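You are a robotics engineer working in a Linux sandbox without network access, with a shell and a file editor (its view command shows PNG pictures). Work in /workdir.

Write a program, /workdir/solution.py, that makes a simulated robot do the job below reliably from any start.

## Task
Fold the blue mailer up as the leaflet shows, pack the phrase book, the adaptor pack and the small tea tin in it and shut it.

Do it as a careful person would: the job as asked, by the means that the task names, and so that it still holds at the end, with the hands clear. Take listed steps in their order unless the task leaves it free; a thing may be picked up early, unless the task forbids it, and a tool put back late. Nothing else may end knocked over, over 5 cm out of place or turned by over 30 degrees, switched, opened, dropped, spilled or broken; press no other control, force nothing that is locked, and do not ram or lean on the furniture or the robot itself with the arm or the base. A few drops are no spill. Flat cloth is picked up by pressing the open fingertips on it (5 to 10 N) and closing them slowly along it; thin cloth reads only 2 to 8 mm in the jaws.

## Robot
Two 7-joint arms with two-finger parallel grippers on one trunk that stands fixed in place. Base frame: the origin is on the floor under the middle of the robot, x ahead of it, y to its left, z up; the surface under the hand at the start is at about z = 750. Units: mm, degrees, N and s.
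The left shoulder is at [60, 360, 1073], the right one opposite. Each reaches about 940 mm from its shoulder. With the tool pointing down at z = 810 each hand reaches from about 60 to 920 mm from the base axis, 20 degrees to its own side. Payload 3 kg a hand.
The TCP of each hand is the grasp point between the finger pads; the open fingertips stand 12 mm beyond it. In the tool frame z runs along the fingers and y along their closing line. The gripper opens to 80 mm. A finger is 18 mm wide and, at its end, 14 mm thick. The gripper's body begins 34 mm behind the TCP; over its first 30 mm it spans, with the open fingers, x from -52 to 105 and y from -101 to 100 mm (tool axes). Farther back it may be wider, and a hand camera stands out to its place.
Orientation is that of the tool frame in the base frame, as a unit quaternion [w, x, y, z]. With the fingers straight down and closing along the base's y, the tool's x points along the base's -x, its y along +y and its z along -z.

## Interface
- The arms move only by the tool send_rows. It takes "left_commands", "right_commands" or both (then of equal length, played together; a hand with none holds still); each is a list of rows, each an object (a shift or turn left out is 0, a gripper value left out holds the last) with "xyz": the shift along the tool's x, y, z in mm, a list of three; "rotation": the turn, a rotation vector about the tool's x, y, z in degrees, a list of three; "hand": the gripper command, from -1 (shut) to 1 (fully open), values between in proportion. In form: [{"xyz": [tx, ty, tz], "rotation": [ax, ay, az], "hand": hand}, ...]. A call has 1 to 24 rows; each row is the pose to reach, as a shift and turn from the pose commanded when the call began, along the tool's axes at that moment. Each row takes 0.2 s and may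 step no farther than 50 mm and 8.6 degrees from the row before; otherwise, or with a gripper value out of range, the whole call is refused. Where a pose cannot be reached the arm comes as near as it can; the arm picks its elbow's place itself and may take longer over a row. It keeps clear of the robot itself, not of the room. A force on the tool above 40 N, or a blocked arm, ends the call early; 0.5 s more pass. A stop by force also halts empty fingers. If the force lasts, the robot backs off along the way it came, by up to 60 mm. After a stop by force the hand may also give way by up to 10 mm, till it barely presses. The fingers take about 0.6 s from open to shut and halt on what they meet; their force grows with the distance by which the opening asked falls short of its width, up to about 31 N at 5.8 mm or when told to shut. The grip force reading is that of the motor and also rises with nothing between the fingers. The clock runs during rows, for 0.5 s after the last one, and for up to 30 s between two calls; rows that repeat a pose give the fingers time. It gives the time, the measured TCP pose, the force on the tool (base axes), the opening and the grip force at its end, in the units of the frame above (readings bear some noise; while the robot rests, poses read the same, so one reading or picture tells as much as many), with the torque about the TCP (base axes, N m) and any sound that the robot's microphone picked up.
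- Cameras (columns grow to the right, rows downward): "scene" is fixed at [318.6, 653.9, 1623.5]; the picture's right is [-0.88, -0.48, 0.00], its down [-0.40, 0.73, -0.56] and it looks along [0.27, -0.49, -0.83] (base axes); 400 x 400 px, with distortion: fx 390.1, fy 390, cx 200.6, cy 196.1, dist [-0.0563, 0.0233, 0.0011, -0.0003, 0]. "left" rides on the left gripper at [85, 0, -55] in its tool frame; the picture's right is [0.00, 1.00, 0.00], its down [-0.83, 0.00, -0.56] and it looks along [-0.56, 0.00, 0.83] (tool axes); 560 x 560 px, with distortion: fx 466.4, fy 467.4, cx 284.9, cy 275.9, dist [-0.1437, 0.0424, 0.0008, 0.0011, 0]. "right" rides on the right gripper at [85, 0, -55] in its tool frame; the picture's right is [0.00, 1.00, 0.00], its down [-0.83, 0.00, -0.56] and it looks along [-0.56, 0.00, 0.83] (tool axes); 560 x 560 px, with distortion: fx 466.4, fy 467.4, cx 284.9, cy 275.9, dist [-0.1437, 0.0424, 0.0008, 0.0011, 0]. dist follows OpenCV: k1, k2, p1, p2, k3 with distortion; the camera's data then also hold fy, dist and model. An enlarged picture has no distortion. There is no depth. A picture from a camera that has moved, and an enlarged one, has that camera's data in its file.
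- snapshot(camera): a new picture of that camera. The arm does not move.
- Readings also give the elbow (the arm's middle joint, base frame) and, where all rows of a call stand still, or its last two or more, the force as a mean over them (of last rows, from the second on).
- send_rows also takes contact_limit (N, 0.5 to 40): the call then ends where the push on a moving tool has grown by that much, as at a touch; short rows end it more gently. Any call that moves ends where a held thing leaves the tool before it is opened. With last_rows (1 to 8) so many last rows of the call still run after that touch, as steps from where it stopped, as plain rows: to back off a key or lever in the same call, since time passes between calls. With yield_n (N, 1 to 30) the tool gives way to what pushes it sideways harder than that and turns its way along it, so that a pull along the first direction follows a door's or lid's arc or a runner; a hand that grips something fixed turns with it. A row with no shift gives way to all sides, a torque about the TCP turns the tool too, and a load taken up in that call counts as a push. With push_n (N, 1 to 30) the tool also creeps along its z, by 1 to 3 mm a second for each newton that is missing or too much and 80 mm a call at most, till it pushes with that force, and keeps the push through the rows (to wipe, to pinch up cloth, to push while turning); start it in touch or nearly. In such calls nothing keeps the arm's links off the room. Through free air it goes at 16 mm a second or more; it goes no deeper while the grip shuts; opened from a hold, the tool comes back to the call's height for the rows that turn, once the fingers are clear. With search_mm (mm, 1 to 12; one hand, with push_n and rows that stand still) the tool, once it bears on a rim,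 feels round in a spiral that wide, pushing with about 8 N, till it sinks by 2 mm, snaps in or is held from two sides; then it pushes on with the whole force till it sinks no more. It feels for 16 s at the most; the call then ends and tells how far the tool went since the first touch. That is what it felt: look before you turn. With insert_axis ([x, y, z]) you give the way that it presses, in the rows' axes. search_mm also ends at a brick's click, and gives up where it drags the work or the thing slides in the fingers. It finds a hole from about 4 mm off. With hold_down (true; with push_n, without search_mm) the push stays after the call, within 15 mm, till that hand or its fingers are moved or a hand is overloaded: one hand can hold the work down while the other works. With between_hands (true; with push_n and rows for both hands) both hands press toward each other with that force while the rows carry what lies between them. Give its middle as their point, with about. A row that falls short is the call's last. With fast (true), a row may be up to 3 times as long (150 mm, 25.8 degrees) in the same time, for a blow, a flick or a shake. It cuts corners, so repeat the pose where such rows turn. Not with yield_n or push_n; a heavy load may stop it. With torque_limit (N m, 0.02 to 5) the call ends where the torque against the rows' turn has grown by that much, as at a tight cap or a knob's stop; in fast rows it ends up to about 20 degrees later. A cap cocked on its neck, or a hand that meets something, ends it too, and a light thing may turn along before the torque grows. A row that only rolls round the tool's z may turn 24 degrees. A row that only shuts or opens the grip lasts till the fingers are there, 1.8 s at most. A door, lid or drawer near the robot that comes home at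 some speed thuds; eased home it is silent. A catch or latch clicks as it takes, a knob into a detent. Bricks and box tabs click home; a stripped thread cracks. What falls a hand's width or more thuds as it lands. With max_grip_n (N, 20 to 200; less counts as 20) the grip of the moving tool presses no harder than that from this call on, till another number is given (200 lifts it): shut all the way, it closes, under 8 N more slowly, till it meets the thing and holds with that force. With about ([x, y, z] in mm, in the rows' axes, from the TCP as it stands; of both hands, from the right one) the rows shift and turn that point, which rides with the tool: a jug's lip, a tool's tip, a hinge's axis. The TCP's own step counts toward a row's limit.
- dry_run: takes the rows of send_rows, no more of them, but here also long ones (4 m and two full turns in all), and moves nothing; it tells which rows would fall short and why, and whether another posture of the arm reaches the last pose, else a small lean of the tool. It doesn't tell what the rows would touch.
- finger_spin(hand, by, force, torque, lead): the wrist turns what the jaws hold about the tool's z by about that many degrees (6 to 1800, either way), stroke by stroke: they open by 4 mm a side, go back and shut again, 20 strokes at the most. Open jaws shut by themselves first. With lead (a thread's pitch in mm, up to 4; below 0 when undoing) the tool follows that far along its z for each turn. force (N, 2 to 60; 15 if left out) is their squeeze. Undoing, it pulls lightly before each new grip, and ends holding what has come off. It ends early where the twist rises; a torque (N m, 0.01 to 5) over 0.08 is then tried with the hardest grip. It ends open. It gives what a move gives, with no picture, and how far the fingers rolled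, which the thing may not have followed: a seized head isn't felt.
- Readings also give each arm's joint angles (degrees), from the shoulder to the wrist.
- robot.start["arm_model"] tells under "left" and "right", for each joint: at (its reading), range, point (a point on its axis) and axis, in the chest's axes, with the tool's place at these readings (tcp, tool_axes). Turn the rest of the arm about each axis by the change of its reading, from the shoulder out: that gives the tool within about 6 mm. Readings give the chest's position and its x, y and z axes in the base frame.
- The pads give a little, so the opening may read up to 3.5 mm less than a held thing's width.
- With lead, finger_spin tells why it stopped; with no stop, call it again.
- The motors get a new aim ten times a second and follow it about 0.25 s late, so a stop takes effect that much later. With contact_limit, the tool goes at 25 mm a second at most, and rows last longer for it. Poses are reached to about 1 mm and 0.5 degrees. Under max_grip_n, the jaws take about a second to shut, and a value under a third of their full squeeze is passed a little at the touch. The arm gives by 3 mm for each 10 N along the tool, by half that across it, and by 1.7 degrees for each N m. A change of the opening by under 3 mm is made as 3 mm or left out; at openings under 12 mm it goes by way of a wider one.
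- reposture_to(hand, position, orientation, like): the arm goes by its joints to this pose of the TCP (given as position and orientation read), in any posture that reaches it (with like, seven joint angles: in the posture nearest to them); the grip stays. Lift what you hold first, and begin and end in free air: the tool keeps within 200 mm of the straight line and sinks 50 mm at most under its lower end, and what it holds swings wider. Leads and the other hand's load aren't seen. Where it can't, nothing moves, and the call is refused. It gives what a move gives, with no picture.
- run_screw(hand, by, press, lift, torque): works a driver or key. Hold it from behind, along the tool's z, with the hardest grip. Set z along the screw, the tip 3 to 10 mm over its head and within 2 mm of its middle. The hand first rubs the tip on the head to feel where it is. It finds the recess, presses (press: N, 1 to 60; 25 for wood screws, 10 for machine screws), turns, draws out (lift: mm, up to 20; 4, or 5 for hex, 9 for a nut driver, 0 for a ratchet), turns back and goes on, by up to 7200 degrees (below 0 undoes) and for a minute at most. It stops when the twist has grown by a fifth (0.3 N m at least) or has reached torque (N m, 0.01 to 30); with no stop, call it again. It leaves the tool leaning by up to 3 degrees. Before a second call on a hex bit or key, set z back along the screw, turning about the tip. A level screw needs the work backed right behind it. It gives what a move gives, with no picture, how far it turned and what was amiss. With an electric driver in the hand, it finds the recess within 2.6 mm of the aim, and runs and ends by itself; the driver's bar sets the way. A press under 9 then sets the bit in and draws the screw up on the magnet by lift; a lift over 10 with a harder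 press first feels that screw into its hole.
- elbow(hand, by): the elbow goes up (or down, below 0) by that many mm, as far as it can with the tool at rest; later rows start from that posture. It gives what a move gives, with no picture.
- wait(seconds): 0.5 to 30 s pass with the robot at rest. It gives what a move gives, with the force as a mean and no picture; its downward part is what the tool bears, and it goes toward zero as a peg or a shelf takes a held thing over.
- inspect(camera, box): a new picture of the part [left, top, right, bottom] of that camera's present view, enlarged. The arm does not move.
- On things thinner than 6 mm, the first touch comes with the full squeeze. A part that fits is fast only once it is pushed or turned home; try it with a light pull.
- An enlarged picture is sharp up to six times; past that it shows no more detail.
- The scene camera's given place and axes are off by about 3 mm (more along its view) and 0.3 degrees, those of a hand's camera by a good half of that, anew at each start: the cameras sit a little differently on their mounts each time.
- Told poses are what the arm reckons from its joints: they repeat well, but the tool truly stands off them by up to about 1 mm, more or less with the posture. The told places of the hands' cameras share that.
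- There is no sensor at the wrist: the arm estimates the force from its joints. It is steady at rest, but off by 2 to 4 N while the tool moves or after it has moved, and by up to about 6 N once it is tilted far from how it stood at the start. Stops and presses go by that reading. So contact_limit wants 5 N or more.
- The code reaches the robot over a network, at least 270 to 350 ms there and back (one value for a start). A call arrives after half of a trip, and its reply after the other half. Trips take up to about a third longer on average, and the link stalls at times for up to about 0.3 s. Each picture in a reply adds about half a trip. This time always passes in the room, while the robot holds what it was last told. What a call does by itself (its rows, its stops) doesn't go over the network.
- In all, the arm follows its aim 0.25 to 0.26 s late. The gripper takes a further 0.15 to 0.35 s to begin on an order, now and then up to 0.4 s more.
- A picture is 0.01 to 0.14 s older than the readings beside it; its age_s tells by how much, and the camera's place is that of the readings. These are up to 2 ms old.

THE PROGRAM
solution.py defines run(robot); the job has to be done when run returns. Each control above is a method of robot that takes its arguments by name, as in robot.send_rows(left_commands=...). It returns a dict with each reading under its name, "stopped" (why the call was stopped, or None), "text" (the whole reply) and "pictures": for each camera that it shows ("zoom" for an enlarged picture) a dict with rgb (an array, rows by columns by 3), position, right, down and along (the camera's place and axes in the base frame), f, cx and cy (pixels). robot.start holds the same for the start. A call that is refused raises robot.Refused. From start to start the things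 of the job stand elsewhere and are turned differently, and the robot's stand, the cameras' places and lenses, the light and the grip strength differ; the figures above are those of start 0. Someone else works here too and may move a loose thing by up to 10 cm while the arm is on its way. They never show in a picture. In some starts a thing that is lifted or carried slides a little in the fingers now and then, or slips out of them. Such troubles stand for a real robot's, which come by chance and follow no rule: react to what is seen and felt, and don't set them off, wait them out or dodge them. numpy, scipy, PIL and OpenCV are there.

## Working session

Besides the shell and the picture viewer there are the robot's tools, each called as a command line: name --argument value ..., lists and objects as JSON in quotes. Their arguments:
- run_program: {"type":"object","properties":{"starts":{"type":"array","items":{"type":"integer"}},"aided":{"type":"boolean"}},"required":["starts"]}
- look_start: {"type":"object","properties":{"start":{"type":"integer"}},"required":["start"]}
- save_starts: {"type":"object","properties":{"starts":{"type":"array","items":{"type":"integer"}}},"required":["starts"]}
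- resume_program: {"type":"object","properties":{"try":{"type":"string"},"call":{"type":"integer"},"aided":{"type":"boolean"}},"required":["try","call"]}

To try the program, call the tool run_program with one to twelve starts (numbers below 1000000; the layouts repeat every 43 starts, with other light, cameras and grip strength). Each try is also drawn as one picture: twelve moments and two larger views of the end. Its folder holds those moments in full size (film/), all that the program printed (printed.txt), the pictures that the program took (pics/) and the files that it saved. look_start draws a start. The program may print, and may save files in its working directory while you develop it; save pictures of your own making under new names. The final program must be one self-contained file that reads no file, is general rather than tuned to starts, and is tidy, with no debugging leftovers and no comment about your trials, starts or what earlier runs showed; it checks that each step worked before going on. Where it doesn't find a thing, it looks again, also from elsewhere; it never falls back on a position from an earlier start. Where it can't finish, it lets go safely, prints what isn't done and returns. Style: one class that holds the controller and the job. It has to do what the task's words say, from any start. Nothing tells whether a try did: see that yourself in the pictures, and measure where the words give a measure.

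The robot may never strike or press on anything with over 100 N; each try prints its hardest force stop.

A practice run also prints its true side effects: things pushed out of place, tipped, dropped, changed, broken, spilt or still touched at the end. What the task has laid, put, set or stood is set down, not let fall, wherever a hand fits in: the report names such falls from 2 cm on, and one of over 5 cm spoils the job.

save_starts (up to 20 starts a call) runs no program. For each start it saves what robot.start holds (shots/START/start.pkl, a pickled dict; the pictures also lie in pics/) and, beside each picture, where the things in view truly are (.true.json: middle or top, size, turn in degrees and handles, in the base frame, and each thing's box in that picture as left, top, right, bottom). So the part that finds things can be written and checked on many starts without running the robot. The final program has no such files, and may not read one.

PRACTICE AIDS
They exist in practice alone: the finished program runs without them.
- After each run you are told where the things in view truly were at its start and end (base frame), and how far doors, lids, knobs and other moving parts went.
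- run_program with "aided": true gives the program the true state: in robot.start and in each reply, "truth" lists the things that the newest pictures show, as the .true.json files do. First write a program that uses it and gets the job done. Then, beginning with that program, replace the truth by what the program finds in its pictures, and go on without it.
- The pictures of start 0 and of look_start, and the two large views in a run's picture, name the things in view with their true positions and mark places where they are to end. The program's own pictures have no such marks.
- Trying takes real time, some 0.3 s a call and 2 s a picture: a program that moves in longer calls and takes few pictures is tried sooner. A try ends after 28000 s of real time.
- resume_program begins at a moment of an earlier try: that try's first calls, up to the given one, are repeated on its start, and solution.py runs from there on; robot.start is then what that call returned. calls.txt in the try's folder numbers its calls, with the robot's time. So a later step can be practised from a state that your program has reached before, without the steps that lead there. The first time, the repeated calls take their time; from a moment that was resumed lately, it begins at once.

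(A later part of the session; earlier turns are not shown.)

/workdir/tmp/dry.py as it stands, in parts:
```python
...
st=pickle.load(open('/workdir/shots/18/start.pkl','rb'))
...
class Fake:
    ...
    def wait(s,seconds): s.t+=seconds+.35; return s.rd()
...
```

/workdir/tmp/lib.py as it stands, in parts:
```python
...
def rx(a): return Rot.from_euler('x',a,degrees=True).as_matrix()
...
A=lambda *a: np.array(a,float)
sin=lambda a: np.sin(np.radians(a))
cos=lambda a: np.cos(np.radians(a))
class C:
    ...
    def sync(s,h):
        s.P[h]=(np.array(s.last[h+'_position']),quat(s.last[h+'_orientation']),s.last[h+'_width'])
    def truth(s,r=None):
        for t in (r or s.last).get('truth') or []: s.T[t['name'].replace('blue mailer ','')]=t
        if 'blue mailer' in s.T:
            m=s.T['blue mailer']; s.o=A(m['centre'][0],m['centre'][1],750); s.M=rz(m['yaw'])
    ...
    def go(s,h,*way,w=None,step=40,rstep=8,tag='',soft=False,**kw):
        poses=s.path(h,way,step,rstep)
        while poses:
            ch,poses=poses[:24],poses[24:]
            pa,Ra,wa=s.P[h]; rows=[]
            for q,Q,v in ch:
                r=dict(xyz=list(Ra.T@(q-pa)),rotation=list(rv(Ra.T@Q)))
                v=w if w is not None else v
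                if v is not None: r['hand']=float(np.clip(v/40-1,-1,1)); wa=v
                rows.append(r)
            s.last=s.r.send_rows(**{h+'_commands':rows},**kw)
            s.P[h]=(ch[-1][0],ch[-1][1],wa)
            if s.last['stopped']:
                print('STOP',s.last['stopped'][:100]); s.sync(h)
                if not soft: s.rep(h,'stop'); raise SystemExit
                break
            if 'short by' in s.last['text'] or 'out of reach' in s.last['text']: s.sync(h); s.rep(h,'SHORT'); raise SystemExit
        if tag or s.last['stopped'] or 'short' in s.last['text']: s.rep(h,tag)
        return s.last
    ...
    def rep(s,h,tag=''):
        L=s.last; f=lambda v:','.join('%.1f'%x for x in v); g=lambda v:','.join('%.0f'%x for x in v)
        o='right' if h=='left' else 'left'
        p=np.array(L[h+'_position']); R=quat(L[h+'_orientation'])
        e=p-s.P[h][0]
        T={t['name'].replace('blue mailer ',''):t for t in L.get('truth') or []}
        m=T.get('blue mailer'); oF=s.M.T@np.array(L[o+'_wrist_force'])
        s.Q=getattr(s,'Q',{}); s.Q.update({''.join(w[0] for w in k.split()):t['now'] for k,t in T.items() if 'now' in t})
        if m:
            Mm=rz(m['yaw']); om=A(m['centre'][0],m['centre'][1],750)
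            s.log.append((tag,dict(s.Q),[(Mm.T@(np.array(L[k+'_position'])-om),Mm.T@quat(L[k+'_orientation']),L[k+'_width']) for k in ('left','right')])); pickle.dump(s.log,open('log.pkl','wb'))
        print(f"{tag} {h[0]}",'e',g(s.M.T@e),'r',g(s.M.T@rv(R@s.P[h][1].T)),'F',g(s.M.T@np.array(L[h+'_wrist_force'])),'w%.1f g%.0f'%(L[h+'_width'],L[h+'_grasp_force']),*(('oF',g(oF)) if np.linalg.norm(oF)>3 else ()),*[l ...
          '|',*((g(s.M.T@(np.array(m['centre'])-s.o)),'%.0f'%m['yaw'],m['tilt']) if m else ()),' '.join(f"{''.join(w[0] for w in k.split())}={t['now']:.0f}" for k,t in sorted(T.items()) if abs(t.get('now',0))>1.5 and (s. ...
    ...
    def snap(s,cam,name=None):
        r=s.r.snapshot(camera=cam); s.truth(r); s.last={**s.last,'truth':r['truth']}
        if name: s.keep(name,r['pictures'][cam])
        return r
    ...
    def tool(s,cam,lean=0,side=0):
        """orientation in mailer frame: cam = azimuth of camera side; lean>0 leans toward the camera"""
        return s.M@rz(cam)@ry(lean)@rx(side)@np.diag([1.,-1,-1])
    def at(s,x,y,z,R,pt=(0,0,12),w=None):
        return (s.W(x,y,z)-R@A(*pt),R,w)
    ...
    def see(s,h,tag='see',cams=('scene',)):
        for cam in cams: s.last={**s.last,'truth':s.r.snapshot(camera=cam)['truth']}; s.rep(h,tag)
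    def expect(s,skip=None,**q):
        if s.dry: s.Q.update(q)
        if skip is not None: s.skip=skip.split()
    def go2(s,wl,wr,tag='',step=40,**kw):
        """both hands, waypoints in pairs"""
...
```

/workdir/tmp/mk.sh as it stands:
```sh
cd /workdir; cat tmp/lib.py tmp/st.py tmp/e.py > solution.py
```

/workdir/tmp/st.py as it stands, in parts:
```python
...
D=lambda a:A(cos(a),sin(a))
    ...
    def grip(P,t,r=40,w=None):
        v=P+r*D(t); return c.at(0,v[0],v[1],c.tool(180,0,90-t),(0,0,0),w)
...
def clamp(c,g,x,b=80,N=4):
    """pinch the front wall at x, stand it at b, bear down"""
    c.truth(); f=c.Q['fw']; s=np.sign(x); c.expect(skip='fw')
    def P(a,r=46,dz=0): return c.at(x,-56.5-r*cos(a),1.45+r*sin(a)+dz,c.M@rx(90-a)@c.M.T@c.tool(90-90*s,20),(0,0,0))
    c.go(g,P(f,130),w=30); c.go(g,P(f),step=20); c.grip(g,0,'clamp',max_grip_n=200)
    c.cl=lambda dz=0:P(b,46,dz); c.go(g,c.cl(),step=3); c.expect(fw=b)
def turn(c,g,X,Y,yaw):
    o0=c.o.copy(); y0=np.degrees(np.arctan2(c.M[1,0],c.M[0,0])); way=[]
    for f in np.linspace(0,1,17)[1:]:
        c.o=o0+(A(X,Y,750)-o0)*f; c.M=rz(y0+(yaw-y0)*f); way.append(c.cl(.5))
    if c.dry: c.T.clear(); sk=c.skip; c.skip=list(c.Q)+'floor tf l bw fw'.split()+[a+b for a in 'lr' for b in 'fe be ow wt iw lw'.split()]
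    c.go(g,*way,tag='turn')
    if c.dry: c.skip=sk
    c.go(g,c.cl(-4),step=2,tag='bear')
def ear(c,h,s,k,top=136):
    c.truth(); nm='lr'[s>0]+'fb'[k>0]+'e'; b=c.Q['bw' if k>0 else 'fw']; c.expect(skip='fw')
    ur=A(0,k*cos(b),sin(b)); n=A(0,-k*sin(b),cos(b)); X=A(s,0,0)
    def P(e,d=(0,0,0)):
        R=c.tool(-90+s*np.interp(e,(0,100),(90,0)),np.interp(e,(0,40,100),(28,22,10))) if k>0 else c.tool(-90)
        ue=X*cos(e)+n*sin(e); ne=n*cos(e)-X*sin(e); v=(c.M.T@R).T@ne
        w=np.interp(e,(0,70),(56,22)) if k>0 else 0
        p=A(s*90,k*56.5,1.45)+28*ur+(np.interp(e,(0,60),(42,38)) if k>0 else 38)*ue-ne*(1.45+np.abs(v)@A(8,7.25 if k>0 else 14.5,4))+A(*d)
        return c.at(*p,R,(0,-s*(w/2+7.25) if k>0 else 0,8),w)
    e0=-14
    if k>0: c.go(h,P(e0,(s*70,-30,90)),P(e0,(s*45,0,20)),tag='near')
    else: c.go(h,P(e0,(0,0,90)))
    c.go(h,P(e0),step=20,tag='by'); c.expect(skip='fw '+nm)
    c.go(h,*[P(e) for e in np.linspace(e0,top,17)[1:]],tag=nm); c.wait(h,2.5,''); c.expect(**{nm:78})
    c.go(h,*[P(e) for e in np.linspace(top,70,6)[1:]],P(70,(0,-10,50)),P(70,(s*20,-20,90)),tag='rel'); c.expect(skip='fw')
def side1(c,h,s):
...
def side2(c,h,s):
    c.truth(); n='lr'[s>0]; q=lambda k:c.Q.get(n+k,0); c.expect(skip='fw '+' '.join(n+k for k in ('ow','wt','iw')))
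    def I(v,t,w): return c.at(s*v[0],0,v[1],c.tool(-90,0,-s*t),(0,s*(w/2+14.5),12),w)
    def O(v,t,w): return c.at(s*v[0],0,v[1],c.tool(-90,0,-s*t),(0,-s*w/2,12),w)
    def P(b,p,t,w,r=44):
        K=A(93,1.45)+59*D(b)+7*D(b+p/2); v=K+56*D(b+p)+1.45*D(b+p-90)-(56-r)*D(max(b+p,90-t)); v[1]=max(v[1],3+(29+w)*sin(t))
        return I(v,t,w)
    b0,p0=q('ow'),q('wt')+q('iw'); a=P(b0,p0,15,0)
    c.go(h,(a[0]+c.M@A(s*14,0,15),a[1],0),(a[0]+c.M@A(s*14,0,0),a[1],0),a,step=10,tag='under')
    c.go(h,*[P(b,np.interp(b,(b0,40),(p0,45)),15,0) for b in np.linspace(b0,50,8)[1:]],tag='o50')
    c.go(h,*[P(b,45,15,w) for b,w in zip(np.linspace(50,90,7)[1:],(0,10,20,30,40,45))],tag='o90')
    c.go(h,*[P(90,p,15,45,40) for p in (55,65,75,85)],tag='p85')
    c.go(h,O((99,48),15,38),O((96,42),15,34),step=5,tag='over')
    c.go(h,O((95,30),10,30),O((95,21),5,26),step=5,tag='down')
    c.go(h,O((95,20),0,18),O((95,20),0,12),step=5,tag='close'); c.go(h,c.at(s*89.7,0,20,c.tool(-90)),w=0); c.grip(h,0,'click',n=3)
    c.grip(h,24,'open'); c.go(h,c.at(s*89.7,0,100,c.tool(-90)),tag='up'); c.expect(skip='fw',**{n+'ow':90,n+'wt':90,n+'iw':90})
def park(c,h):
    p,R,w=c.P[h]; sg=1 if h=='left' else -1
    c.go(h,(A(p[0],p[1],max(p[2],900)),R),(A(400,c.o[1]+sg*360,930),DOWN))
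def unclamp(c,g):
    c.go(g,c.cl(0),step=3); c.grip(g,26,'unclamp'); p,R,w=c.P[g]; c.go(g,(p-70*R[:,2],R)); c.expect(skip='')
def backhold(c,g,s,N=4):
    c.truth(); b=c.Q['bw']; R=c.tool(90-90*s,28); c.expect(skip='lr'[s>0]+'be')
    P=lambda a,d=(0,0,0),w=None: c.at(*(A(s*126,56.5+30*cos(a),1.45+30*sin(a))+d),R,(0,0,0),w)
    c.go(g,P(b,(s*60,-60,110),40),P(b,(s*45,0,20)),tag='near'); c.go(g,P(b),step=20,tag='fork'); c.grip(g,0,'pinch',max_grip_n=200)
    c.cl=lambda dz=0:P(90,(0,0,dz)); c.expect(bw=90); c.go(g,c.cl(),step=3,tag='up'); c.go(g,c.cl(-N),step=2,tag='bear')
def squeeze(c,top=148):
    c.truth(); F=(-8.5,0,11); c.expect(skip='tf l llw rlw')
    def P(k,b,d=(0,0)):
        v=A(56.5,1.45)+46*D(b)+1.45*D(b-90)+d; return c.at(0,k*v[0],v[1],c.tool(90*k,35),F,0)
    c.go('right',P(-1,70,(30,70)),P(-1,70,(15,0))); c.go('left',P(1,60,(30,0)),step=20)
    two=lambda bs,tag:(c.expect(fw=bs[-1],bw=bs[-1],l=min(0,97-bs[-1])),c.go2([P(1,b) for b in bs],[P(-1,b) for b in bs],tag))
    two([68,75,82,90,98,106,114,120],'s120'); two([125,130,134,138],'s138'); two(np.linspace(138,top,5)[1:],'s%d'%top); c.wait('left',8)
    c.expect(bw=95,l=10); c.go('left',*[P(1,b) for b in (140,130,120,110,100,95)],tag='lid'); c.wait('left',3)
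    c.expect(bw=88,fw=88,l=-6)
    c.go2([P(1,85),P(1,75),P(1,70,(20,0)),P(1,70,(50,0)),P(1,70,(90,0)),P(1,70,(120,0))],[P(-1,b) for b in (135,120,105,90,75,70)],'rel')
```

```bash
cd /workdir; tail -22 runs/054_start18/calls.txt | tr '\n' ';'
python3 - <<'E'
s=open('tmp/st.py').read()
a=s.index("    c.expect(bw=95,l=10)");b=s.index("    c.expect(bw=88,fw=88,l=-6)")
s=s[:a]+'''    c.expect(bw=95,l=10); c.go('left',*[P(1,b) for b in (140,130,120,110,100,95)],tag='lid')
    relax(c)
def relax(c):
    F=(-8.5,0,11); c.expect(skip='tf l llw rlw bw fw')
    def P(k,b,d=(0,0)):
        v=A(56.5,1.45)+46*D(b)+1.45*D(b-90)+d; return c.at(0,k*v[0],v[1],c.tool(90*k,35),F,0)
    L=lambda a:c.at(0,*(A(56.5,1.45)+59*D(95)+65*D(a)+1.45*D(a-90)),c.tool(90,35),F,0)
    c.go('left',P(1,85,(15,20)),L(70),*[L(a) for a in (85,100,110,122)],step=20,tag='bend'); c.wait('left',5)
    c.go('left',L(105),L(90),L(75),L(55),step=20,tag='back'); c.expect(bw=88,fw=88,l=3)
    c.go('right',*[P(-1,b) for b in (135,125,115,105,95,88,80,70)],P(-1,70,(20,20)),tag='rel')
'''+s[s.index("def squeeze"):][:0]
s=s.replace("c.go(g,c.cl(-4),step=2,tag='bear')","c.go(g,c.cl(-4),step=2,tag='bear')\n    if not c.dry: c.last=c.r.elbow(hand=g,by=250); print(c.last['left_elbow'],c.last['right_elbow'])")
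s=s.replace("way.append(c.cl(.5))","way.append(c.cl(-.5))").replace("for f in np.linspace(0,1,17)[1:]:\n        c.o=o0","for f in (1-np.cos(np.linspace(0,np.pi,25)[1:]))/2:\n        c.o=o0")
s=s.replace("np.interp(e,(0,40,100),(28,22,10))) if k>0","np.interp(e,(0,40,100),(28,22,10)),s*np.interp(e,(0,50),(8,0))) if k>0").replace("w=np.interp(e,(0,70),(56,22))","w=np.interp(e,(0,70),(70,22))")
s=s.replace("c.at(s*v[0],0,v[1],c.tool(-90,0,-s*t)","c.at(s*v[0],-12,v[1],c.tool(-90,0,-s*t)").replace("c.at(s*89.7,0,","c.at(s*89.7,-12,")
open('tmp/st.py','w').write(s)
E
cat > tmp/e.py <<'E'
def run(robot):
    c=C(robot); c.expect(fw=143,bw=100,l=-14,tf=-14); c.see('left'); c.only='fw bw l rfe rbe row rwt riw'.split()
    if c.dry: c.go('right',c.at(0,-25,30,c.tool(-90,35)),tag='x'); c.go('left',c.at(0,60,45,c.tool(90,35)),tag='x')
    relax(c); park(c,'right'); c.go('left',c.at(0,200,200,c.tool(90,20)),c.at(0,200,300,c.tool(135)),c.at(-65,-60,300,c.tool(180)))
    clamp(c,'left',-65,86); turn(c,'left',440,200,-90); c.see('left')
    ear(c,'right',1,-1); ear(c,'right',1,1); side1(c,'right',1); side2(c,'right',1)
E
sh tmp/mk.sh; python3 tmp/dry.py | grep -v '^x'
```

```text
58 127.7 s send_rows;59 128.0 s snapshot;60 129.6 s send_rows;61 131.7 s send_rows;62 133.6 s send_rows;63 136.0 s send_rows;64 137.7 s send_rows;65 139.3 s send_rows;66 148.2 s wait;67 150.2 s send_rows;68 154.1 s wait;69 156.1 s send_rows;70 162.0 s wait;71 165.9 s send_rows;72 170.8 s send_rows;73 172.4 s send_rows;74 174.3 s send_rows;75 175.7 s send_rows;76 176.7 s send_rows;77 180.8 s send_rows;78 182.2 s send_rows;79 182.5 s snapshot;time 104x: l.block/l:-16@9 l.block/tf:-16@9 l.body/l:-19@8 l.body/llw:-5@9 l.body/rlw:8@8 l.body/tf:-20@7 l.cam/tf:-4@5 l.mid+/l:-5@6 l.mid+/rlw:-0@7 l.mid+/tf:-5@6 l.mid-/l:-4@9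 l.up+/l:-2@7 l.up+/rlw:3@7 l.up+/tf:-7@6 l.up-/l:-9@9 l.wrist/tf:-8@9
turn: lJ6:0@10 lREACH:-25@23
bear: lJ6:0@0 lREACH:-26@1
rbe: r.block/l:-7@1 r.block/rlw:-3@22 r.body/rfe:4@9 r.mid+/rfe:-5@7 r.up+/rfe:-8@8
rel: r.block/l:-4@0 r.block/rlw:-3@1
over: r.mid-/rfe:6@3
down: r.mid-/rbe:8@5 r.mid-/rfe:-5@5 r.up-/rfe:-3@5
close: r.mid-/rbe:8@0 r.mid-/rfe:-5@1 r.up-/rfe:-5@0
click: r.mid+/rfe:7@0 r.mid-/rbe:8@0 r.mid-/rfe:-5@0 r.up+/rfe:7@0 r.up-/rfe:-5@0
open: r.mid-/rbe:8@0 r.mid-/rfe:-1@0 r.up-/rfe:-0@0
```

```bash
cd /workdir
python3 - <<'E'
s=open('tmp/st.py').read()
a=s.index("    c.expect(bw=95,l=10)")
s=s[:a]+'''    c.expect(bw=83,fw=85,l=-14)
    bs=(135,120,105,95,85,70); c.go2([P(1,b) for b in bs],[P(-1,b) for b in bs],'rel')
'''
a=s.index("def backhold");b=s.index("def squeeze")
s=s[:a]+'''def backhold(c,g,s,N=6):
    c.truth(); b=c.Q['bw']; c.expect(skip='lr'[s>0]+'be')
    P=lambda a,t,d=(0,0,0),w=None: c.at(*(A(s*128,56.5+30*cos(a),1.45+30*sin(a))+d),c.M@rx(-t)@c.M.T@c.tool(90-90*s,25),(0,0,0),w)
    t=min(90-b,15)
    c.go(g,P(b,0,(s*60,-60,110),50),P(b,0,(s*45,-12,20)),tag='near'); c.go(g,P(b,0,(0,-12,0)),P(b,t,w=20),step=20,tag='fork'); c.grip(g,0,'pinch',max_grip_n=200)
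    c.cl=lambda dz=0:P(90,0,(0,0,dz)); c.expect(bw=90); c.go(g,P((b+90)/2,t/2,(0,0,-1)),c.cl(-2),step=3,tag='up'); c.go(g,c.cl(-N),step=2,tag='bear')
'''+s[b:]
s=s.replace("s*np.interp(e,(0,50),(8,0))) if k>0","s*np.interp(e,(0,50),(4,0))) if k>0").replace("(28,22,10))","(28,22,16))").replace("(70,22))","(60,22))")
s=s.replace("def ear(c,h,s,k,top=136)","def ear(c,h,s,k,top=141)").replace("c.wait(h,2.5,''); c.expect(**{nm:78})","c.wait(h,6,''); c.expect(**{nm:86})")
s=s.replace("c.at(s*v[0],-12,v[1]","c.at(s*v[0],-5,v[1]").replace("c.at(s*89.7,-12,","c.at(s*89.7,-5,")
open('tmp/st.py','w').write(s)
E
cat > tmp/e.py <<'E'
def run(robot):
    c=C(robot); c.expect(fw=85,bw=80,l=-14,tf=-14); c.see('left'); c.only='fw bw l lfe lbe low lwt liw'.split()
    if c.dry: c.go('right',c.at(0,-80,45,c.tool(-90,35)),tag='x'); c.go('left',c.at(0,200,45,c.tool(90,35)),tag='x')
    c.go('left',c.at(0,290,45,c.tool(90,35))); park(c,'left'); c.go('right',c.at(0,-110,130,c.tool(-90,20)))
    clamp(c,'right',65,87); turn(c,'right',440,200,-90); c.see('right')
    ear(c,'left',-1,-1); ear(c,'left',-1,1); side1(c,'left',-1); unclamp(c,'right'); backhold(c,'right',1); c.see('left',cams=('left',)); side2(c,'left',-1)
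E
sh tmp/mk.sh; python3 tmp/dry.py "at=(440,200,0)"| grep -v '^x' | sed 's/r.mid.\/rbe:[-0-9@]*//g;s/r.up.\/rbe:[-0-9@]*//g'
```

```text
time 109x: l.block/tf:-14@8 l.body/l:5@8 l.body/tf:-20@7 l.cam/tf:4@5 l.mid+/tf:-1@6 l.mid-/l:-5@7 l.mid-/tf:-1@7 l.up+/tf:-5@6 l.up-/l:-3@7 l.up-/tf:-4@7
by: lJ4:0@0
lfe: l.body/o.block:5@15
by: l.mid+/lbe:7@2 l.up+/lbe:7@2
lbe: arms:110@0 l.body/lfe:6@8 l.mid-/lfe:-4@9 l.up-/lfe:-2@9
rel: arms:116@0
fork: r.block/rlw:-10@4 r.body/rlw:7@2 r.wrist/rlw:6@4
pinch: r.block/rlw:-10@0 r.wrist/rlw:6@0
up: r.block/rlw:-17@0 r.wrist/rlw:4@0
bear: r.block/rlw:-11@1 r.wrist/rlw:4@1
under: r.block/rlw:-11@0 r.mid+/rbe:-1@0 r.mid-/rbe:-1@0 r.up+/rbe:-1@0 r.up-/rbe:-1@0 r.wrist/rlw:4@0
o50: r.block/rlw:-11@0 r.mid+/rbe:-1@0 r.mid-/rbe:-1@0 r.up+/rbe:-1@0 r.up-/rbe:-1@0 r.wrist/rlw:4@0
o90: r.block/rlw:-11@0 r.mid+/rbe:-1@0 r.mid-/rbe:-1@0 r.up+/rbe:-1@0 r.up-/rbe:-1@0 r.wrist/rlw:4@0
p85: r.block/rlw:-11@0 r.mid+/rbe:-1@0 r.mid-/rbe:-1@0 r.up+/rbe:-1@0 r.up-/rbe:-1@0 r.wrist/rlw:4@0
over: r.block/rlw:-11@0 r.mid+/rbe:-1@0 r.mid-/rbe:-1@0 r.up+/rbe:-1@0 r.up-/rbe:-1@0 r.wrist/rlw:4@0
down: l.mid+/lbe:1@5 l.mid+/lfe:1@5 l.up+/lbe:4@5 l.up+/lfe:2@5 r.block/rlw:-11@0 r.mid+/rbe:-1@0 r.mid-/rbe:-1@0 r.up+/rbe:-1@0 r.up-/rbe:-1@0 r.wrist/rlw:4@0
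close: l.mid+/lbe:-0@0 l.mid+/lfe:-0@0 l.up+/lbe:2@0 l.up+/lfe:0@0 r.block/rlw:-11@0 r.mid+/rbe:-1@0 r.mid-/rbe:-1@0 r.up+/rbe:-1@0 r.up-/rbe:-1@0 r.wrist/rlw:4@0
click: l.mid+/lbe:-1@0 l.mid+/lfe:-5@0 l.mid-/lbe:3@0 l.mid-/lfe:2@0 l.up+/lbe:2@0 l.up+/lfe:-3@0 l.up-/lbe:4@0 l.up-/lfe:2@0 r.block/rlw:-11@0 r.mid+/rbe:-1@0 r.mid-/rbe:-1@0 r.up+/rbe:-1@0 r.up-/rbe:-1@0 r.wrist/rlw:4@0
open: l.mid+/lbe:7@0 l.mid+/lfe:7@0 l.up+/lbe:7@0 l.up+/lfe:7@0 r.block/rlw:-11@0 r.mid+/rbe:-1@0 r.mid-/rbe:-1@0 r.up+/rbe:-1@0 r.up-/rbe:-1@0 r.wrist/rlw:4@0
up: r.block/rlw:-11@0 r.mid+/rbe:-1@0 r.mid-/rbe:-1@0 r.up+/rbe:-1@0 r.up-/rbe:-1@0 r.wrist/rlw:4@0
```

```bash
cd /workdir; sed -i "s/turn(c,'right',440,200,-90)/turn(c,'right',475,190,-90)/" tmp/e.py; sh tmp/mk.sh
```

```text
(no output)
```

resume_program --try "054_start18" --call 70 --aided true

```text
start 18: the program ran to its end; ended at 277 s after 50 calls; force stops 0; side effects: gift box right dust is still touched; gift box right back ear is still touched; picture: runs/055_start18/film.png
truly, at the start (base frame, mm): blue mailer middle [481.0, 73.0, 751.0], turned 8.0 degrees; phrase book middle [441.0, -316.0, 762.0], turned 159.0 degrees; blue mailer inside top [480.0, 77.0, 753.0], turned 8.0 degrees; adaptor pack middle [480.0, -229.0, 763.0], turned 152.0 degrees; small tea tin middle [514.0, -154.0, 762.0], turned 156.0 degrees; gift tray middle [473.0, -245.0, 754.0], turned 156.0 degrees; blue mailer right back ear middle [583.0, 173.0, 751.0], turned to 0.0 degrees (shut 90.0, open 0.0); blue mailer back wall middle [469.0, 158.0, 751.0], turned to -0.0 degrees (shut 90.0, open 0.0); blue mailer right outer wall middle [602.0, 90.0, 751.0], turned to -0.0 degrees (shut 90.0, open 0.0);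 blue mailer right lid wing middle [559.0, 256.0, 751.0], turned to 0.0 degrees (shut 90.0, open 0.0); blue mailer right wall top middle [634.0, 95.0, 751.0], turned to 0.0 degrees (shut 90.0, open 0.0); blue mailer lid middle [457.0, 241.0, 751.0], turned to -0.0 degrees (shut 90.0, open 0.0); blue mailer right inner wall middle [666.0, 100.0, 751.0], turned to 0.0 degrees (shut 90.0, open 0.0); blue mailer right front ear middle [607.0, 6.0, 751.0], turned to -0.0 degrees (shut 90.0, open 0.0); blue mailer front wall middle [493.0, -12.0, 751.0], turned to 0.0 degrees (shut 90.0, open 0.0); leaflet middle [818.0, 230.0, 883.0], turned -90.0 degrees
truly, at the end (base frame, mm): blue mailer middle [472.0, 194.0, 753.0], turned -88.0 degrees; blue mailer inside top [476.0, 194.0, 754.0], turned -88.0 degrees; blue mailer right back ear middle [532.0, 81.0, 779.0], turned to 1.7 degrees (shut 90.0, open 0.0); blue mailer left wall top middle [469.0, 283.0, 813.0], turned to 75.6 degrees (shut 90.0, open 0.0); blue mailer right outer wall middle [476.0, 72.0, 752.0], turned to 0.9 degrees (shut 90.0, open 0.0); blue mailer right wall top middle [477.0, 39.0, 752.0], turned to -0.0 degrees (shut 90.0, open 0.0); blue mailer left inner wall middle [469.0, 280.0, 785.0], turned to 103.5 degrees (shut 90.0, open 0.0); blue mailer left outer wall middle [469.0, 287.0, 783.0], turned to 89.7 degrees (shut 90.0, open 0.0); blue mailer left front ear middle [436.0, 283.0, 783.0], turned to 89.5 degrees (shut 90.0, open 0.0); blue mailer left lid wing middle [547.0, 298.0, 864.0], turned to 0.0 degrees (shut 90.0, open 0.0); blue mailer right inner wall middle [479.0, 7.0, 752.0], turned to -0.0 degrees (shut 90.0, open 0.0); blue mailer left back ear middle [501.0, 285.0, 782.0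], turned to 89.5 degrees (shut 90.0, open 0.0); blue mailer lid middle [550.0, 195.0, 861.0], turned to -22.1 degrees (shut 90.0, open 0.0); blue mailer front wall middle [414.0, 192.0, 781.0], turned to 85.7 degrees (shut 90.0, open 0.0); blue mailer tuck flap middle [586.0, 196.0, 932.0], turned to -14.4 degrees (shut 90.0, open 0.0); gift tray middle [473.0, -245.0, 754.0], turned 156.0 degrees
truly, parts that move: blue mailer right back ear turns from 90 (shut) to 0 (open) degrees: 0 at the start, -7.3 to 1.7 on the way, 1.7 at the end; blue mailer back wall turns from 90 (shut) to 0 (open) degrees: -0 at the start, -0 to 144.5 on the way, 89.7 at the end; blue mailer right outer wall turns from 90 (shut) to 0 (open) degrees: -0 at the start, -0 to 1.6 on the way, 0.9 at the end; blue mailer right lid wing turns from 90 (shut) to 0 (open) degrees: 0 at the start, 0 to 0 on the way, 0 at the end; blue mailer right wall top turns from 90 (shut) to 0 (open) degrees: 0 at the start, 0 to 0 on the way, -0 at the end; blue mailer lid turns from 90 (shut) to 0 (open) degrees: -0 at the start, -32.7 to -0 on the way, -22.1 at the end; blue mailer right inner wall turns from 90 (shut) to 0 (open) degrees: 0 at the start, 0 to 0 on the way, -0 at the end; blue mailer right front ear turns from 90 (shut) to 0 (open) degrees: -0 at the start, -14.1 to -0 on the way, -0.7 at the end
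90 0 bw=78 fw=87 lfe=84 l=-14
lbe l e -1,0,-0 r 0,0,0 F -1,-1,3 w22.4 g0 oF 1,2,7 | 0,0,2 -90 0 bw=76 fw=87 lfe=84 l=-14
 l e -0,0,-0 r 0,0,0 F 0,-1,3 w22.3 g1 oF 2,3,7 | 0,0,2 -90 0 bw=73 fw=87 lfe=84 l=-14
rel l e 1,-1,-1 r 0,0,0 F 2,-0,1 w22.3 g0 oF 3,2,7 | -0,-1,1 -90 0 bw=72 fw=87 lfe=84 l=-14
push l e -2,-1,1 r 0,0,0 F -5,-3,5 w0.0 g23 oF 2,2,7 | 0,0,2 -90 0 bw=72 fw=87 lfe=84 l=-14
p30 l e -1,-0,1 r 0,0,0 F -5,1,4 w0.0 g23 oF 6,0,9 | 1,-0,1 -90 0 bw=72 fw=87 lfe=84 low=7 l=-14
p70 l e 1,-1,0 r 0,0,0 F -2,-1,1 w0.0 g24 oF 5,1,8 | 1,-0,2 -90 0 bw=72 fw=87 lfe=84 l=-14
 l e -0,-0,0 r 0,0,0 F -2,-1,1 w0.0 g23 oF 3,2,6 | 0,0,2 -90 0 bw=72 fw=87 lfe=84 l=-14
off l e 0,-1,-0 r 0,-0,0 F 3,-1,0 w0.0 g23 oF 3,1,8 | 0,0,2 -90 0 bw=72 fw=87 lfe=84 l=-14
unclamp r e 0,0,-1 r -0,0,-0 F 2,2,-2 w25.8 g0 oF 3,-1,0 | -2,0,1 -90 0 bw=72 fw=85 lfe=84 l=-14
near r e 0,0,-1 r -0,-0,0 F 2,2,-2 w49.8 g0 | 0,0,1 -90 0 bw=72 fw=85 lfe=84 l=-14
fork r e 1,1,-1 r -0,0,0 F 2,1,1 w19.7 g0 | 0,2,5 -89 3 bw=72 fw=85 lfe=84 l=-14
pinch r e 1,1,-1 r -0,0,0 F 2,1,1 w2.7 g32 oF 1,-2,1 | 0,0,2 -89 0 bw=75 fw=85 lfe=84 l=-22
up r e 0,-0,1 r -0,0,0 F 3,2,2 w2.7 g32 oF 1,-2,1 | -0,-2,2 -89 0 bw=90 fw=85 lfe=84 l=-22
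bear r e 0,0,5 r 0,1,0 F 4,-0,11 w2.9 g32 | -0,-3,3 -89 1 bw=89 fw=85 lfe=84 l=-22
see l e 0,-1,-0 r 0,0,0 F 1,-2,1 w0.0 g23 oF 4,-0,11 | -0,-3,3 -89 1 bw=89 fw=85 lfe=84 lwt=24 l=-22
under l e 0,-1,-0 r 0,0,0 F -2,1,0 w0.0 g23 oF 3,1,10 | 0,0,3 -88 1 bw=89 fw=85 lfe=84 lwt=24 l=-22
o50 l e 0,-0,-0 r 0,0,0 F -0,0,1 w0.0 g23 oF 3,2,9 | 0,0,4 -88 2 bw=89 fw=85 lfe=84 liw=8 low=38 lwt=52 l=-22
o90 l e 0,-0,-0 r 0,0,0 F 1,-1,2 w44.9 g0 oF 3,1,9 | 0,0,4 -88 1 bw=89 fw=84 lfe=88 liw=8 low=81 lwt=51 l=-22
p85 l e 0,-0,0 r 0,0,0 F 2,-1,5 w44.9 g0 oF 3,1,11 | 0,0,3 -88 1 bw=90 fw=84 lfe=88 liw=10 low=80 lwt=86 l=-22
over l e -0,0,2 r 0,-0,0 F 3,-0,9 w34.3 g1 oF 1,1,11 | 0,0,1 -88 0 bw=90 fw=85 lfe=99 liw=36 low=88 lwt=78 l=-22
down l e 0,0,1 r -0,0,0 F 0,-1,4 w25.5 g2 oF 2,0,11 | 0,0,2 -88 0 bw=90 fw=86 lfe=90 liw=58 low=90 lwt=98 l=-22
close l e 2,1,2 r 0,-1,0 F 5,-0,8 w19.6 g27 oF 0,0,12 | -1,1,2 -89 0 bw=90 fw=86 lfe=89 liw=77 low=89 lwt=88 l=-22
click l e -1,1,3 r 0,0,0 F -2,-2,12 w9.4 g32 oF 1,1,10 | -1,1,1 -89 0 bw=90 fw=86 lfe=90 liw=108 low=90 lwt=72 l=-22
open l e -1,0,3 r 0,0,0 F 0,-2,-0 w24.3 g0 oF 2,1,10 | 0,1,3 -88 1 bw=90 fw=86 lfe=90 liw=104 low=90 lwt=75 l=-22
up l e 0,-1,-1 r 0,0,0 F 0,-1,3 w24.3 g0 oF 1,2,8 | 0,0,3 -88 1 bw=90 fw=86 lfe=90 liw=104 low=90 lwt=76 l=-22
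```

```bash
cd /workdir; head -9 runs/055_start18/printed.txt | cut -c1-150; tail -3 runs/055_start18/calls.txt
sed -i "s/if tag or s.last\['stopped'\] or 'short' in s.last\['text'\]: s.rep(h,tag)/if tag or s.last['stopped'] or any(k in s.last['text'] for k in ('short','click','sound','heard')): s.rep(h,tag)/; s/if 'sound' in l or 'short' in l or 'heard' in l/if 'sound' in l or 'short' in l or 'heard' in l or 'click' in l/" tmp/lib.py
cat > tmp/e.py <<'E'
def run(robot):
    c=C(robot); c.only='fw bw l lfe lbe low lwt liw'.split(); c.see('left',cams=('left',)); h='left'; R=c.tool(-90); c.snap(h,'a')
    c.go(h,c.at(-89,0,80,R),w=0); c.go(h,c.at(-89,0,66,R),step=4)
    for z in (62,60,58,56,54): c.go(h,c.at(-89,0,z,R),c.at(-89,0,z,R),step=2,tag='z%d'%z)
    print(c.last['text'][:600]); c.wait(h,4); c.go(h,c.at(-89,0,100,R),tag='up'); c.wait(h,5); c.snap(h,'b')
E
sh tmp/mk.sh
```

```text
see l e 0,0,0 r 0,0,0 F 0,1,-2 w0.0 g25 | 0,0,1 -1 0 bw=83 fw=85 lbe=-7 l=-14 rbe=-7 tf=-14
clamp r e 0,0,-0 r 0,-0,0 F -1,-1,-0 w2.9 g32 | -1,1,2 -1 0 bw=82 fw=85 lbe=-7 l=-14
turn r e 1,1,0 r 0,-0,0 F 2,2,0 w2.9 g32 oF 2,-1,2 | -1,0,2 -90 0 bw=78 fw=87 lbe=-7 l=-14
bear r e -0,1,4 r 0,-0,0 F 4,0,9 w2.9 g32 oF 2,-1,2 | -2,0,1 -90 0 bw=78 fw=87 lbe=-7 l=-14
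[210.1, 144.9, 1268.0] [265.9, -220.1, 1284.2]
see r e -1,1,4 r 0,0,-0 F 3,2,8 w2.9 g32 | -2,1,1 -90 0 bw=78 fw=87 l=-14
by l e 0,0,-1 r 0,0,0 F 1,1,3 w0.0 g25 oF 1,2,8 | 0,0,2 -90 0 bw=78 fw=87 l=-14
lfe l e -0,0,-0 r 0,0,0 F 2,1,3 w0.0 g25 oF 4,2,7 | 1,1,2 -90 0 bw=78 fw=87 lfe=142 l=-14
 l e -0,0,-0 r 0,0,0 F 2,1,4 w0.0 g25 oF 4,2,7 | 1,-0,1 -90 0 bw=78 fw=87 lfe=142 l=-14
118 272.8 s send_rows
119 275.6 s send_rows
120 276.9 s send_rows
```

resume_program --try "055_start18" --call 120 --aided true

```text
start 18: the program ran to its end; ended at 300 s after 13 calls; force stops 0; side effects: gift box right dust is still touched; gift box right back ear is still touched; picture: runs/056_start18/film.png
truly, at the start (base frame, mm): blue mailer middle [481.0, 73.0, 751.0], turned 8.0 degrees; phrase book middle [441.0, -316.0, 762.0], turned 159.0 degrees; blue mailer inside top [480.0, 77.0, 753.0], turned 8.0 degrees; adaptor pack middle [480.0, -229.0, 763.0], turned 152.0 degrees; small tea tin middle [514.0, -154.0, 762.0], turned 156.0 degrees; gift tray middle [473.0, -245.0, 754.0], turned 156.0 degrees; blue mailer right back ear middle [583.0, 173.0, 751.0], turned to 0.0 degrees (shut 90.0, open 0.0); blue mailer back wall middle [469.0, 158.0, 751.0], turned to -0.0 degrees (shut 90.0, open 0.0); blue mailer right outer wall middle [602.0, 90.0, 751.0], turned to -0.0 degrees (shut 90.0, open 0.0); blue mailer right lid wing middle [559.0, 256.0, 751.0], turned to 0.0 degrees (shut 90.0, open 0.0); blue mailer right wall top middle [634.0, 95.0, 751.0], turned to 0.0 degrees (shut 90.0, open 0.0); blue mailer lid middle [457.0, 241.0, 751.0], turned to -0.0 degrees (shut 90.0, open 0.0); blue mailer right inner wall middle [666.0, 100.0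, 751.0], turned to 0.0 degrees (shut 90.0, open 0.0); blue mailer right front ear middle [607.0, 6.0, 751.0], turned to -0.0 degrees (shut 90.0, open 0.0); blue mailer front wall middle [493.0, -12.0, 751.0], turned to 0.0 degrees (shut 90.0, open 0.0); leaflet middle [818.0, 230.0, 883.0], turned -90.0 degrees
truly, at the end (base frame, mm): blue mailer middle [471.0, 193.0, 753.0], turned -87.0 degrees; blue mailer inside top [475.0, 193.0, 755.0], turned -87.0 degrees; blue mailer right back ear middle [532.0, 81.0, 779.0], turned to 2.5 degrees (shut 90.0, open 0.0); blue mailer left wall top middle [467.0, 282.0, 813.0], turned to 86.3 degrees (shut 90.0, open 0.0); blue mailer right outer wall middle [477.0, 71.0, 752.0], turned to 1.0 degrees (shut 90.0, open 0.0); blue mailer right wall top middle [479.0, 39.0, 752.0], turned to -0.0 degrees (shut 90.0, open 0.0); blue mailer left lid wing middle [544.0, 298.0, 865.0], turned to 0.0 degrees (shut 90.0, open 0.0); blue mailer left inner wall middle [467.0, 279.0, 785.0], turned to 93.0 degrees (shut 90.0, open 0.0); blue mailer left outer wall middle [467.0, 286.0, 784.0], turned to 89.5 degrees (shut 90.0, open 0.0); blue mailer right inner wall middle [480.0, 7.0, 752.0], turned to -0.0 degrees (shut 90.0, open 0.0); blue mailer left back ear middle [499.0, 284.0, 782.0], turned to 89.5 degrees (shut 90.0, open 0.0); blue mailer left front ear middle [435.0, 281.0, 783.0], turned to 89.5 degrees (shut 90.0, open 0.0); blue mailer lid middle [549.0, 195.0, 862.0], turned to -22.1 degrees (shut 90.0, open 0.0); blue mailer back wall middle [528.0, 195.0, 782.0], turned to 89.8 degrees (shut 90.0, open 0.0); blue mailer front wall middle [414.0, 190.0, 782.0], turned to 88.0 degrees (shut 90.0, open 0.0); blue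 mailer tuck flap middle [585.0, 195.0, 933.0], turned to -14.4 degrees (shut 90.0, open 0.0)
truly, parts that move: blue mailer right back ear turns from 90 (shut) to 0 (open) degrees: 0 at the start, -7.3 to 2.5 on the way, 2.5 at the end; blue mailer back wall turns from 90 (shut) to 0 (open) degrees: -0 at the start, -0 to 89.8 on the way, 89.8 at the end; blue mailer right outer wall turns from 90 (shut) to 0 (open) degrees: -0 at the start, -0 to 1.6 on the way, 1 at the end; blue mailer right lid wing turns from 90 (shut) to 0 (open) degrees: 0 at the start, -9.5 to 0 on the way, -7.9 at the end; blue mailer right wall top turns from 90 (shut) to 0 (open) degrees: 0 at the start, -0.1 to 0 on the way, -0 at the end; blue mailer lid turns from 90 (shut) to 0 (open) degrees: -0 at the start, -22.1 to -0 on the way, -22.1 at the end; blue mailer right inner wall turns from 90 (shut) to 0 (open) degrees: 0 at the start, 0 to 0 on the way, -0 at the end; blue mailer right front ear turns from 90 (shut) to 0 (open) degrees: -0 at the start, -0.7 to -0 on the way, -0.7 at the end
see l e 0,0,0 r 0,0,0 F 0,-1,3 w24.3 g0 oF 1,2,8 | 0,0,3 -88 1 bw=90 lbe=90 lfe=90 liw=104 low=90 lwt=76 l=-22
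z62 l e 0,-0,1 r -0,-0,-0 F -0,-1,6 w0.0 g23 oF 2,1,10 heard: click, click | 0,0,2 -88 0 bw=90 fw=88 lbe=90 lfe=90 liw=98 low=90 lwt=81
z60 l e -0,-0,2 r -0,-0,-0 F -0,-1,8 w0.0 g23 oF 2,1,11 | 0,0,1 -88 0 bw=90 fw=88 lbe=90 lfe=90 liw=98 low=90 lwt=81
z58 l e 0,-0,4 r -0,-0,-0 F 0,-2,12 w0.0 g23 oF 1,1,10 | 0,0,1 -88 0 bw=90 fw=88 lbe=90 lfe=90 liw=98 low=90 lwt=81
z56 l e 0,-0,6 r -0,-0,-0 F -1,-4,17 w0.0 g23 oF 1,1,10 | 0,0,1 -88 0 bw=90 fw=88 lbe=90 lfe=90 liw=98 low=90 lwt=81
z54 l e 0,-0,7 r -0,-0,-0 F -1,-6,22 w0.0 g24 oF 1,1,10 | 0,0,1 -88 0 bw=90 fw=88 lbe=90 lfe=90 liw=93 low=90 lwt=86
time_s: 287.7
left_position: [468.7, 282.7, 823.3]
left_orientation: [0.0, -0.016, 1.0, -0.003]
left_wrist_force: [-5.7, 0.8, 21.6]
left_moment: [0.06, -0.1, 0.21]
left_width: 0.0
left_grasp_force: 23.9
left_joint angles: [1.7, 9.6, 8.1, 152.9, -3.3, 17.5, 14.7]
left_elbow: [193.1, 344.1, 1370.9]
right_position: [532.2, 66.6, 780.4]
right_orientation: [-0.154, 0.691, -0.69, -0.151]
right_wrist_force: [1.5, -0.8, 9.7]
right_moment: [0.03, 0.0, -0.07]
right_width: 2.7
right_grasp_force: 31.7
right_joint angles: [5.4, 46.1, 33.3, 116.5, -8.0, 10.4, -54.9]
right_elbow: [329.8, -289.0, 1243.0]
left
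wait l e 0,-0,7 r -0,-0,-0 F -1,-5,21 w0.0 g23 oF 1,1,10 | 0,0,1 -88 0 bw=90 fw=88 lbe=90 lfe=90 liw=93 low=90 lwt=86
up l e -0,-0,1 r -0,-0,-0 F 2,-2,2 w0.0 g23 oF 3,0,10 | 1,-0,3 -88 1 bw=90 lbe=90 lfe=90 liw=93 low=90 lwt=86 l=-22
wait l e -0,-0,1 r -0,-0,-0 F 2,-2,2 w0.0 g23 oF 3,1,10 | 1,-1,3 -87 1 bw=90 lbe=90 lfe=90 liw=93 low=90 lwt=86 l=-22
```

```bash
cd /workdir; tail -2 runs/056_start18/calls.txt
python3 - <<'E'
s=open('tmp/st.py').read()
s=s.replace("""c.grip(h,24,'open'); c.go(h,c.at(s*89.7,-5,100,c.tool(-90)),tag='up');""","""c.grip(h,24,'open'); R=c.tool(-90); c.go(h,c.at(s*89.7,-5,72,R),tag='up'); c.grip(h,0); c.go(h,c.at(s*89.7,-5,62,R),step=3)
    c.go(h,*[c.P[h][:2]]*10,push_n=24,tag='seat'); c.sync(h); c.go(h,c.at(s*89.7,-5,100,R),tag='done');""")
open('tmp/st.py','w').write(s)
E
cat > tmp/e.py <<'E'
def run(robot):
    c=C(robot); c.expect(fw=88,bw=84,l=-20,tf=-14,lfe=90,lbe=90,low=90,lwt=90,liw=90); c.only='fw bw l rfe rbe row rwt riw rlw'.split()
    if c.dry: c.go('right',c.at(128,56,20,c.tool(0,25)),tag='x'); c.go('left',c.at(-89,0,100,c.tool(-90)),tag='x')
    p,R,w=c.P['right']; c.go('right',(p+A(0,0,3),R)); c.grip('right',30); c.go('right',(p+c.M@A(50,-15,20),R),(p+c.M@A(90,-60,110),R))
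    c.go('left',c.at(-60,-30,150,c.tool(-90))); c.see('left',cams=('left',))
    clamp(c,'left',-58,88); c.go('left',c.cl(-4),step=2,tag='bear'); c.last=c.last if c.dry else robot.elbow(hand='left',by=250); c.see('right',cams=('right',))
    ear(c,'right',1,1); ear(c,'right',1,-1); side1(c,'right',1); side2(c,'right',1); unclamp(c,'left'); c.wait('left',3)
E
sh tmp/mk.sh; python3 tmp/dry.py "at=(471,193,-88)"| grep -v '^x'
```

```text
132 299.8 s wait
133 300.2 s snapshot
time 101x: r.block/rlw:1@11
x: r.block/rlw:1@0
see: r.block/rlw:2@0
bear: l.body/liw:7@1 l.body/lwt:7@1
near: l.body/liw:7@0 l.body/lwt:7@0
by: l.body/liw:7@0 l.body/lwt:7@0
rbe: l.body/liw:7@0 l.body/lwt:7@0 l.body/o.body:1@0 r.body/rfe:2@5 r.cam/rfe:8@15
rel: l.body/liw:7@0 l.body/lwt:7@0
by: l.body/liw:7@0 l.body/lwt:7@0
rfe: l.block/o.body:4@15 l.body/liw:7@0 l.body/lwt:7@0
rel: l.body/liw:7@0 l.body/lwt:7@0
push: l.body/liw:7@0 l.body/lwt:7@0
p30: l.body/liw:7@0 l.body/lwt:7@0
p70: l.body/liw:7@0 l.body/lwt:7@0
off: l.body/liw:7@0 l.body/lwt:7@0
under: l.body/liw:7@0 l.body/lwt:7@0
o50: l.body/liw:7@0 l.body/lwt:7@0
o90: l.body/liw:7@0 l.body/lwt:7@0
p85: l.body/liw:7@0 l.body/lwt:7@0
over: l.body/liw:7@0 l.body/lwt:7@0
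down: l.body/liw:7@0 l.body/lwt:7@0 r.mid-/rbe:3@5 r.mid-/rfe:1@5 r.up-/rbe:4@5 r.up-/rfe:3@5
close: l.body/liw:7@0 l.body/lwt:7@0 r.mid-/rbe:3@1 r.mid-/rfe:-0@1 r.up-/rbe:3@1 r.up-/rfe:0@1
click: l.body/liw:7@0 l.body/lwt:7@0 r.mid+/rbe:4@0 r.mid+/rfe:2@0 r.mid-/rbe:2@0 r.mid-/rfe:-5@0 r.up+/rbe:5@0 r.up+/rfe:2@0 r.up-/rbe:3@0 r.up-/rfe:-2@0
open: l.body/liw:7@0 l.body/lwt:7@0 r.mid-/rbe:7@0 r.mid-/rfe:7@0 r.up-/rbe:8@0 r.up-/rfe:7@0
up: l.body/liw:7@0 l.body/lwt:7@0
seat: l.body/liw:7@0 l.body/lwt:7@0
done: l.body/liw:7@0 l.body/lwt:7@0
```

```bash
cd /workdir; sed -i "s/clamp(c,'left',-58,88)/clamp(c,'left',-64,88)/" tmp/e.py; sed -i "s/def P(a,r=46,dz=0)/def P(a,r=48,dz=0)/; s/P(b,46,dz)/P(b,48,dz)/" tmp/st.py; sh tmp/mk.sh
```

```text
(no output)
```

resume_program --try "056_start18" --call 133 --aided true

```text
start 18: the program ran to its end; ended at 326 s after 15 calls; force stops 0; side effects: gift box front is still touched; gift box right back ear is still touched; picture: runs/057_start18/film.png
truly, at the start (base frame, mm): blue mailer middle [481.0, 73.0, 751.0], turned 8.0 degrees; phrase book middle [441.0, -316.0, 762.0], turned 159.0 degrees; blue mailer inside top [480.0, 77.0, 753.0], turned 8.0 degrees; adaptor pack middle [480.0, -229.0, 763.0], turned 152.0 degrees; small tea tin middle [514.0, -154.0, 762.0], turned 156.0 degrees; gift tray middle [473.0, -245.0, 754.0], turned 156.0 degrees; blue mailer right back ear middle [583.0, 173.0, 751.0], turned to 0.0 degrees (shut 90.0, open 0.0); blue mailer back wall middle [469.0, 158.0, 751.0], turned to -0.0 degrees (shut 90.0, open 0.0); blue mailer right outer wall middle [602.0, 90.0, 751.0], turned to -0.0 degrees (shut 90.0, open 0.0); blue mailer right lid wing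 middle [559.0, 256.0, 751.0], turned to 0.0 degrees (shut 90.0, open 0.0); blue mailer right wall top middle [634.0, 95.0, 751.0], turned to 0.0 degrees (shut 90.0, open 0.0); blue mailer lid middle [457.0, 241.0, 751.0], turned to -0.0 degrees (shut 90.0, open 0.0); blue mailer right inner wall middle [666.0, 100.0, 751.0], turned to 0.0 degrees (shut 90.0, open 0.0); blue mailer right front ear middle [607.0, 6.0, 751.0], turned to -0.0 degrees (shut 90.0, open 0.0); blue mailer front wall middle [493.0, -12.0, 751.0], turned to 0.0 degrees (shut 90.0, open 0.0); leaflet middle [818.0, 230.0, 883.0], turned -90.0 degrees
truly, at the end (base frame, mm): blue mailer middle [474.0, 190.0, 752.0], turned -87.0 degrees; blue mailer inside top [478.0, 190.0, 754.0], turned -87.0 degrees; blue mailer right back ear middle [510.0, 106.0, 780.0], turned to 99.2 degrees (shut 90.0, open 0.0); blue mailer left front ear middle [436.0, 278.0, 780.0], turned to 89.5 degrees (shut 90.0, open 0.0); blue mailer right outer wall middle [480.0, 68.0, 752.0], turned to 0.5 degrees (shut 90.0, open 0.0); blue mailer left wall top middle [468.0, 280.0, 810.0], turned to 86.3 degrees (shut 90.0, open 0.0); blue mailer left inner wall middle [469.0, 276.0, 782.0], turned to 93.0 degrees (shut 90.0, open 0.0); blue mailer front wall middle [416.0, 187.0, 780.0], turned to 88.8 degrees (shut 90.0, open 0.0); blue mailer left outer wall middle [468.0, 284.0, 781.0], turned to 89.5 degrees (shut 90.0, open 0.0); blue mailer right front ear middle [422.0, 72.0, 779.0], turned to -0.8 degrees (shut 90.0, open 0.0); blue mailer back wall middle [530.0, 193.0, 782.0], turned to 89.8 degrees (shut 90.0, open 0.0); blue mailer right lid wing middle [551.0, 91.0, 864.0], turned to -1.2 degrees (shut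 90.0, open 0.0); blue mailer lid middle [545.0, 194.0, 863.0], turned to -16.2 degrees (shut 90.0, open 0.0); blue mailer left lid wing middle [539.0, 297.0, 864.0], turned to 0.0 degrees (shut 90.0, open 0.0); blue mailer tuck flap middle [573.0, 195.0, 938.0], turned to -14.4 degrees (shut 90.0, open 0.0); leaflet middle [818.0, 230.0, 883.0], turned -90.0 degrees
truly, parts that move: blue mailer right back ear turns from 90 (shut) to 0 (open) degrees: 0 at the start, -1.9 to 99.3 on the way, 99.2 at the end; blue mailer back wall turns from 90 (shut) to 0 (open) degrees: -0 at the start, -0 to 89.8 on the way, 89.8 at the end; blue mailer right outer wall turns from 90 (shut) to 0 (open) degrees: -0 at the start, -0 to 1 on the way, 0.5 at the end; blue mailer right lid wing turns from 90 (shut) to 0 (open) degrees: 0 at the start, -8.1 to 0 on the way, -1.2 at the end; blue mailer right wall top turns from 90 (shut) to 0 (open) degrees: 0 at the start, 0 to 0 on the way, -0 at the end; blue mailer lid turns from 90 (shut) to 0 (open) degrees: -0 at the start, -22.1 to -0 on the way, -16.2 at the end; blue mailer right inner wall turns from 90 (shut) to 0 (open) degrees: 0 at the start, 0 to 0 on the way, -0 at the end; blue mailer right front ear turns from 90 (shut) to 0 (open) degrees: -0 at the start, -0.8 to -0 on the way, -0.8 at the end
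see l e 0,1,-0 r 0,0,0 F 2,1,3 w0.0 g24 | 3,2,1 -87 0 bw=90 fw=88 l=-16
clamp l e 0,0,-0 r 0,-0,-0 F 1,1,1 w2.9 g32 | 0,0,2 -87 0 bw=90 fw=88 l=-16
bear l e 0,1,4 r -0,0,-0 F 0,-1,14 w2.9 g32 | 0,0,2 -87 0 bw=90 fw=88 l=-16
see r e -1,-0,-3 r -0,-1,0 F 1,2,0 w29.8 g0 oF 1,-1,14 | 0,0,2 -87 0 bw=90 fw=88 l=-16
near r e 1,-1,-4 r -0,-0,0 F 1,1,-0 w59.8 g0 oF 1,-2,14 | 0,0,2 -87 0 bw=90 fw=88
by r e 1,-0,-4 r -0,-0,0 F 2,2,-1 w59.8 g0 oF 1,-2,14 | 0,0,2 -87 0 bw=90 fw=88
SHORT r e 0,0,0 r 0,0,0 F 2,1,-1 w21.9 g0 oF -0,-1,14 right hand out of reach, approached as far as the arm can: row 22 (row 22: the arm would meet the other arm; short by 7.0 mm and 1.0 degrees) | 0,1,2 -87 1 bw=90 fw=89 l=-16 rbe=99
```

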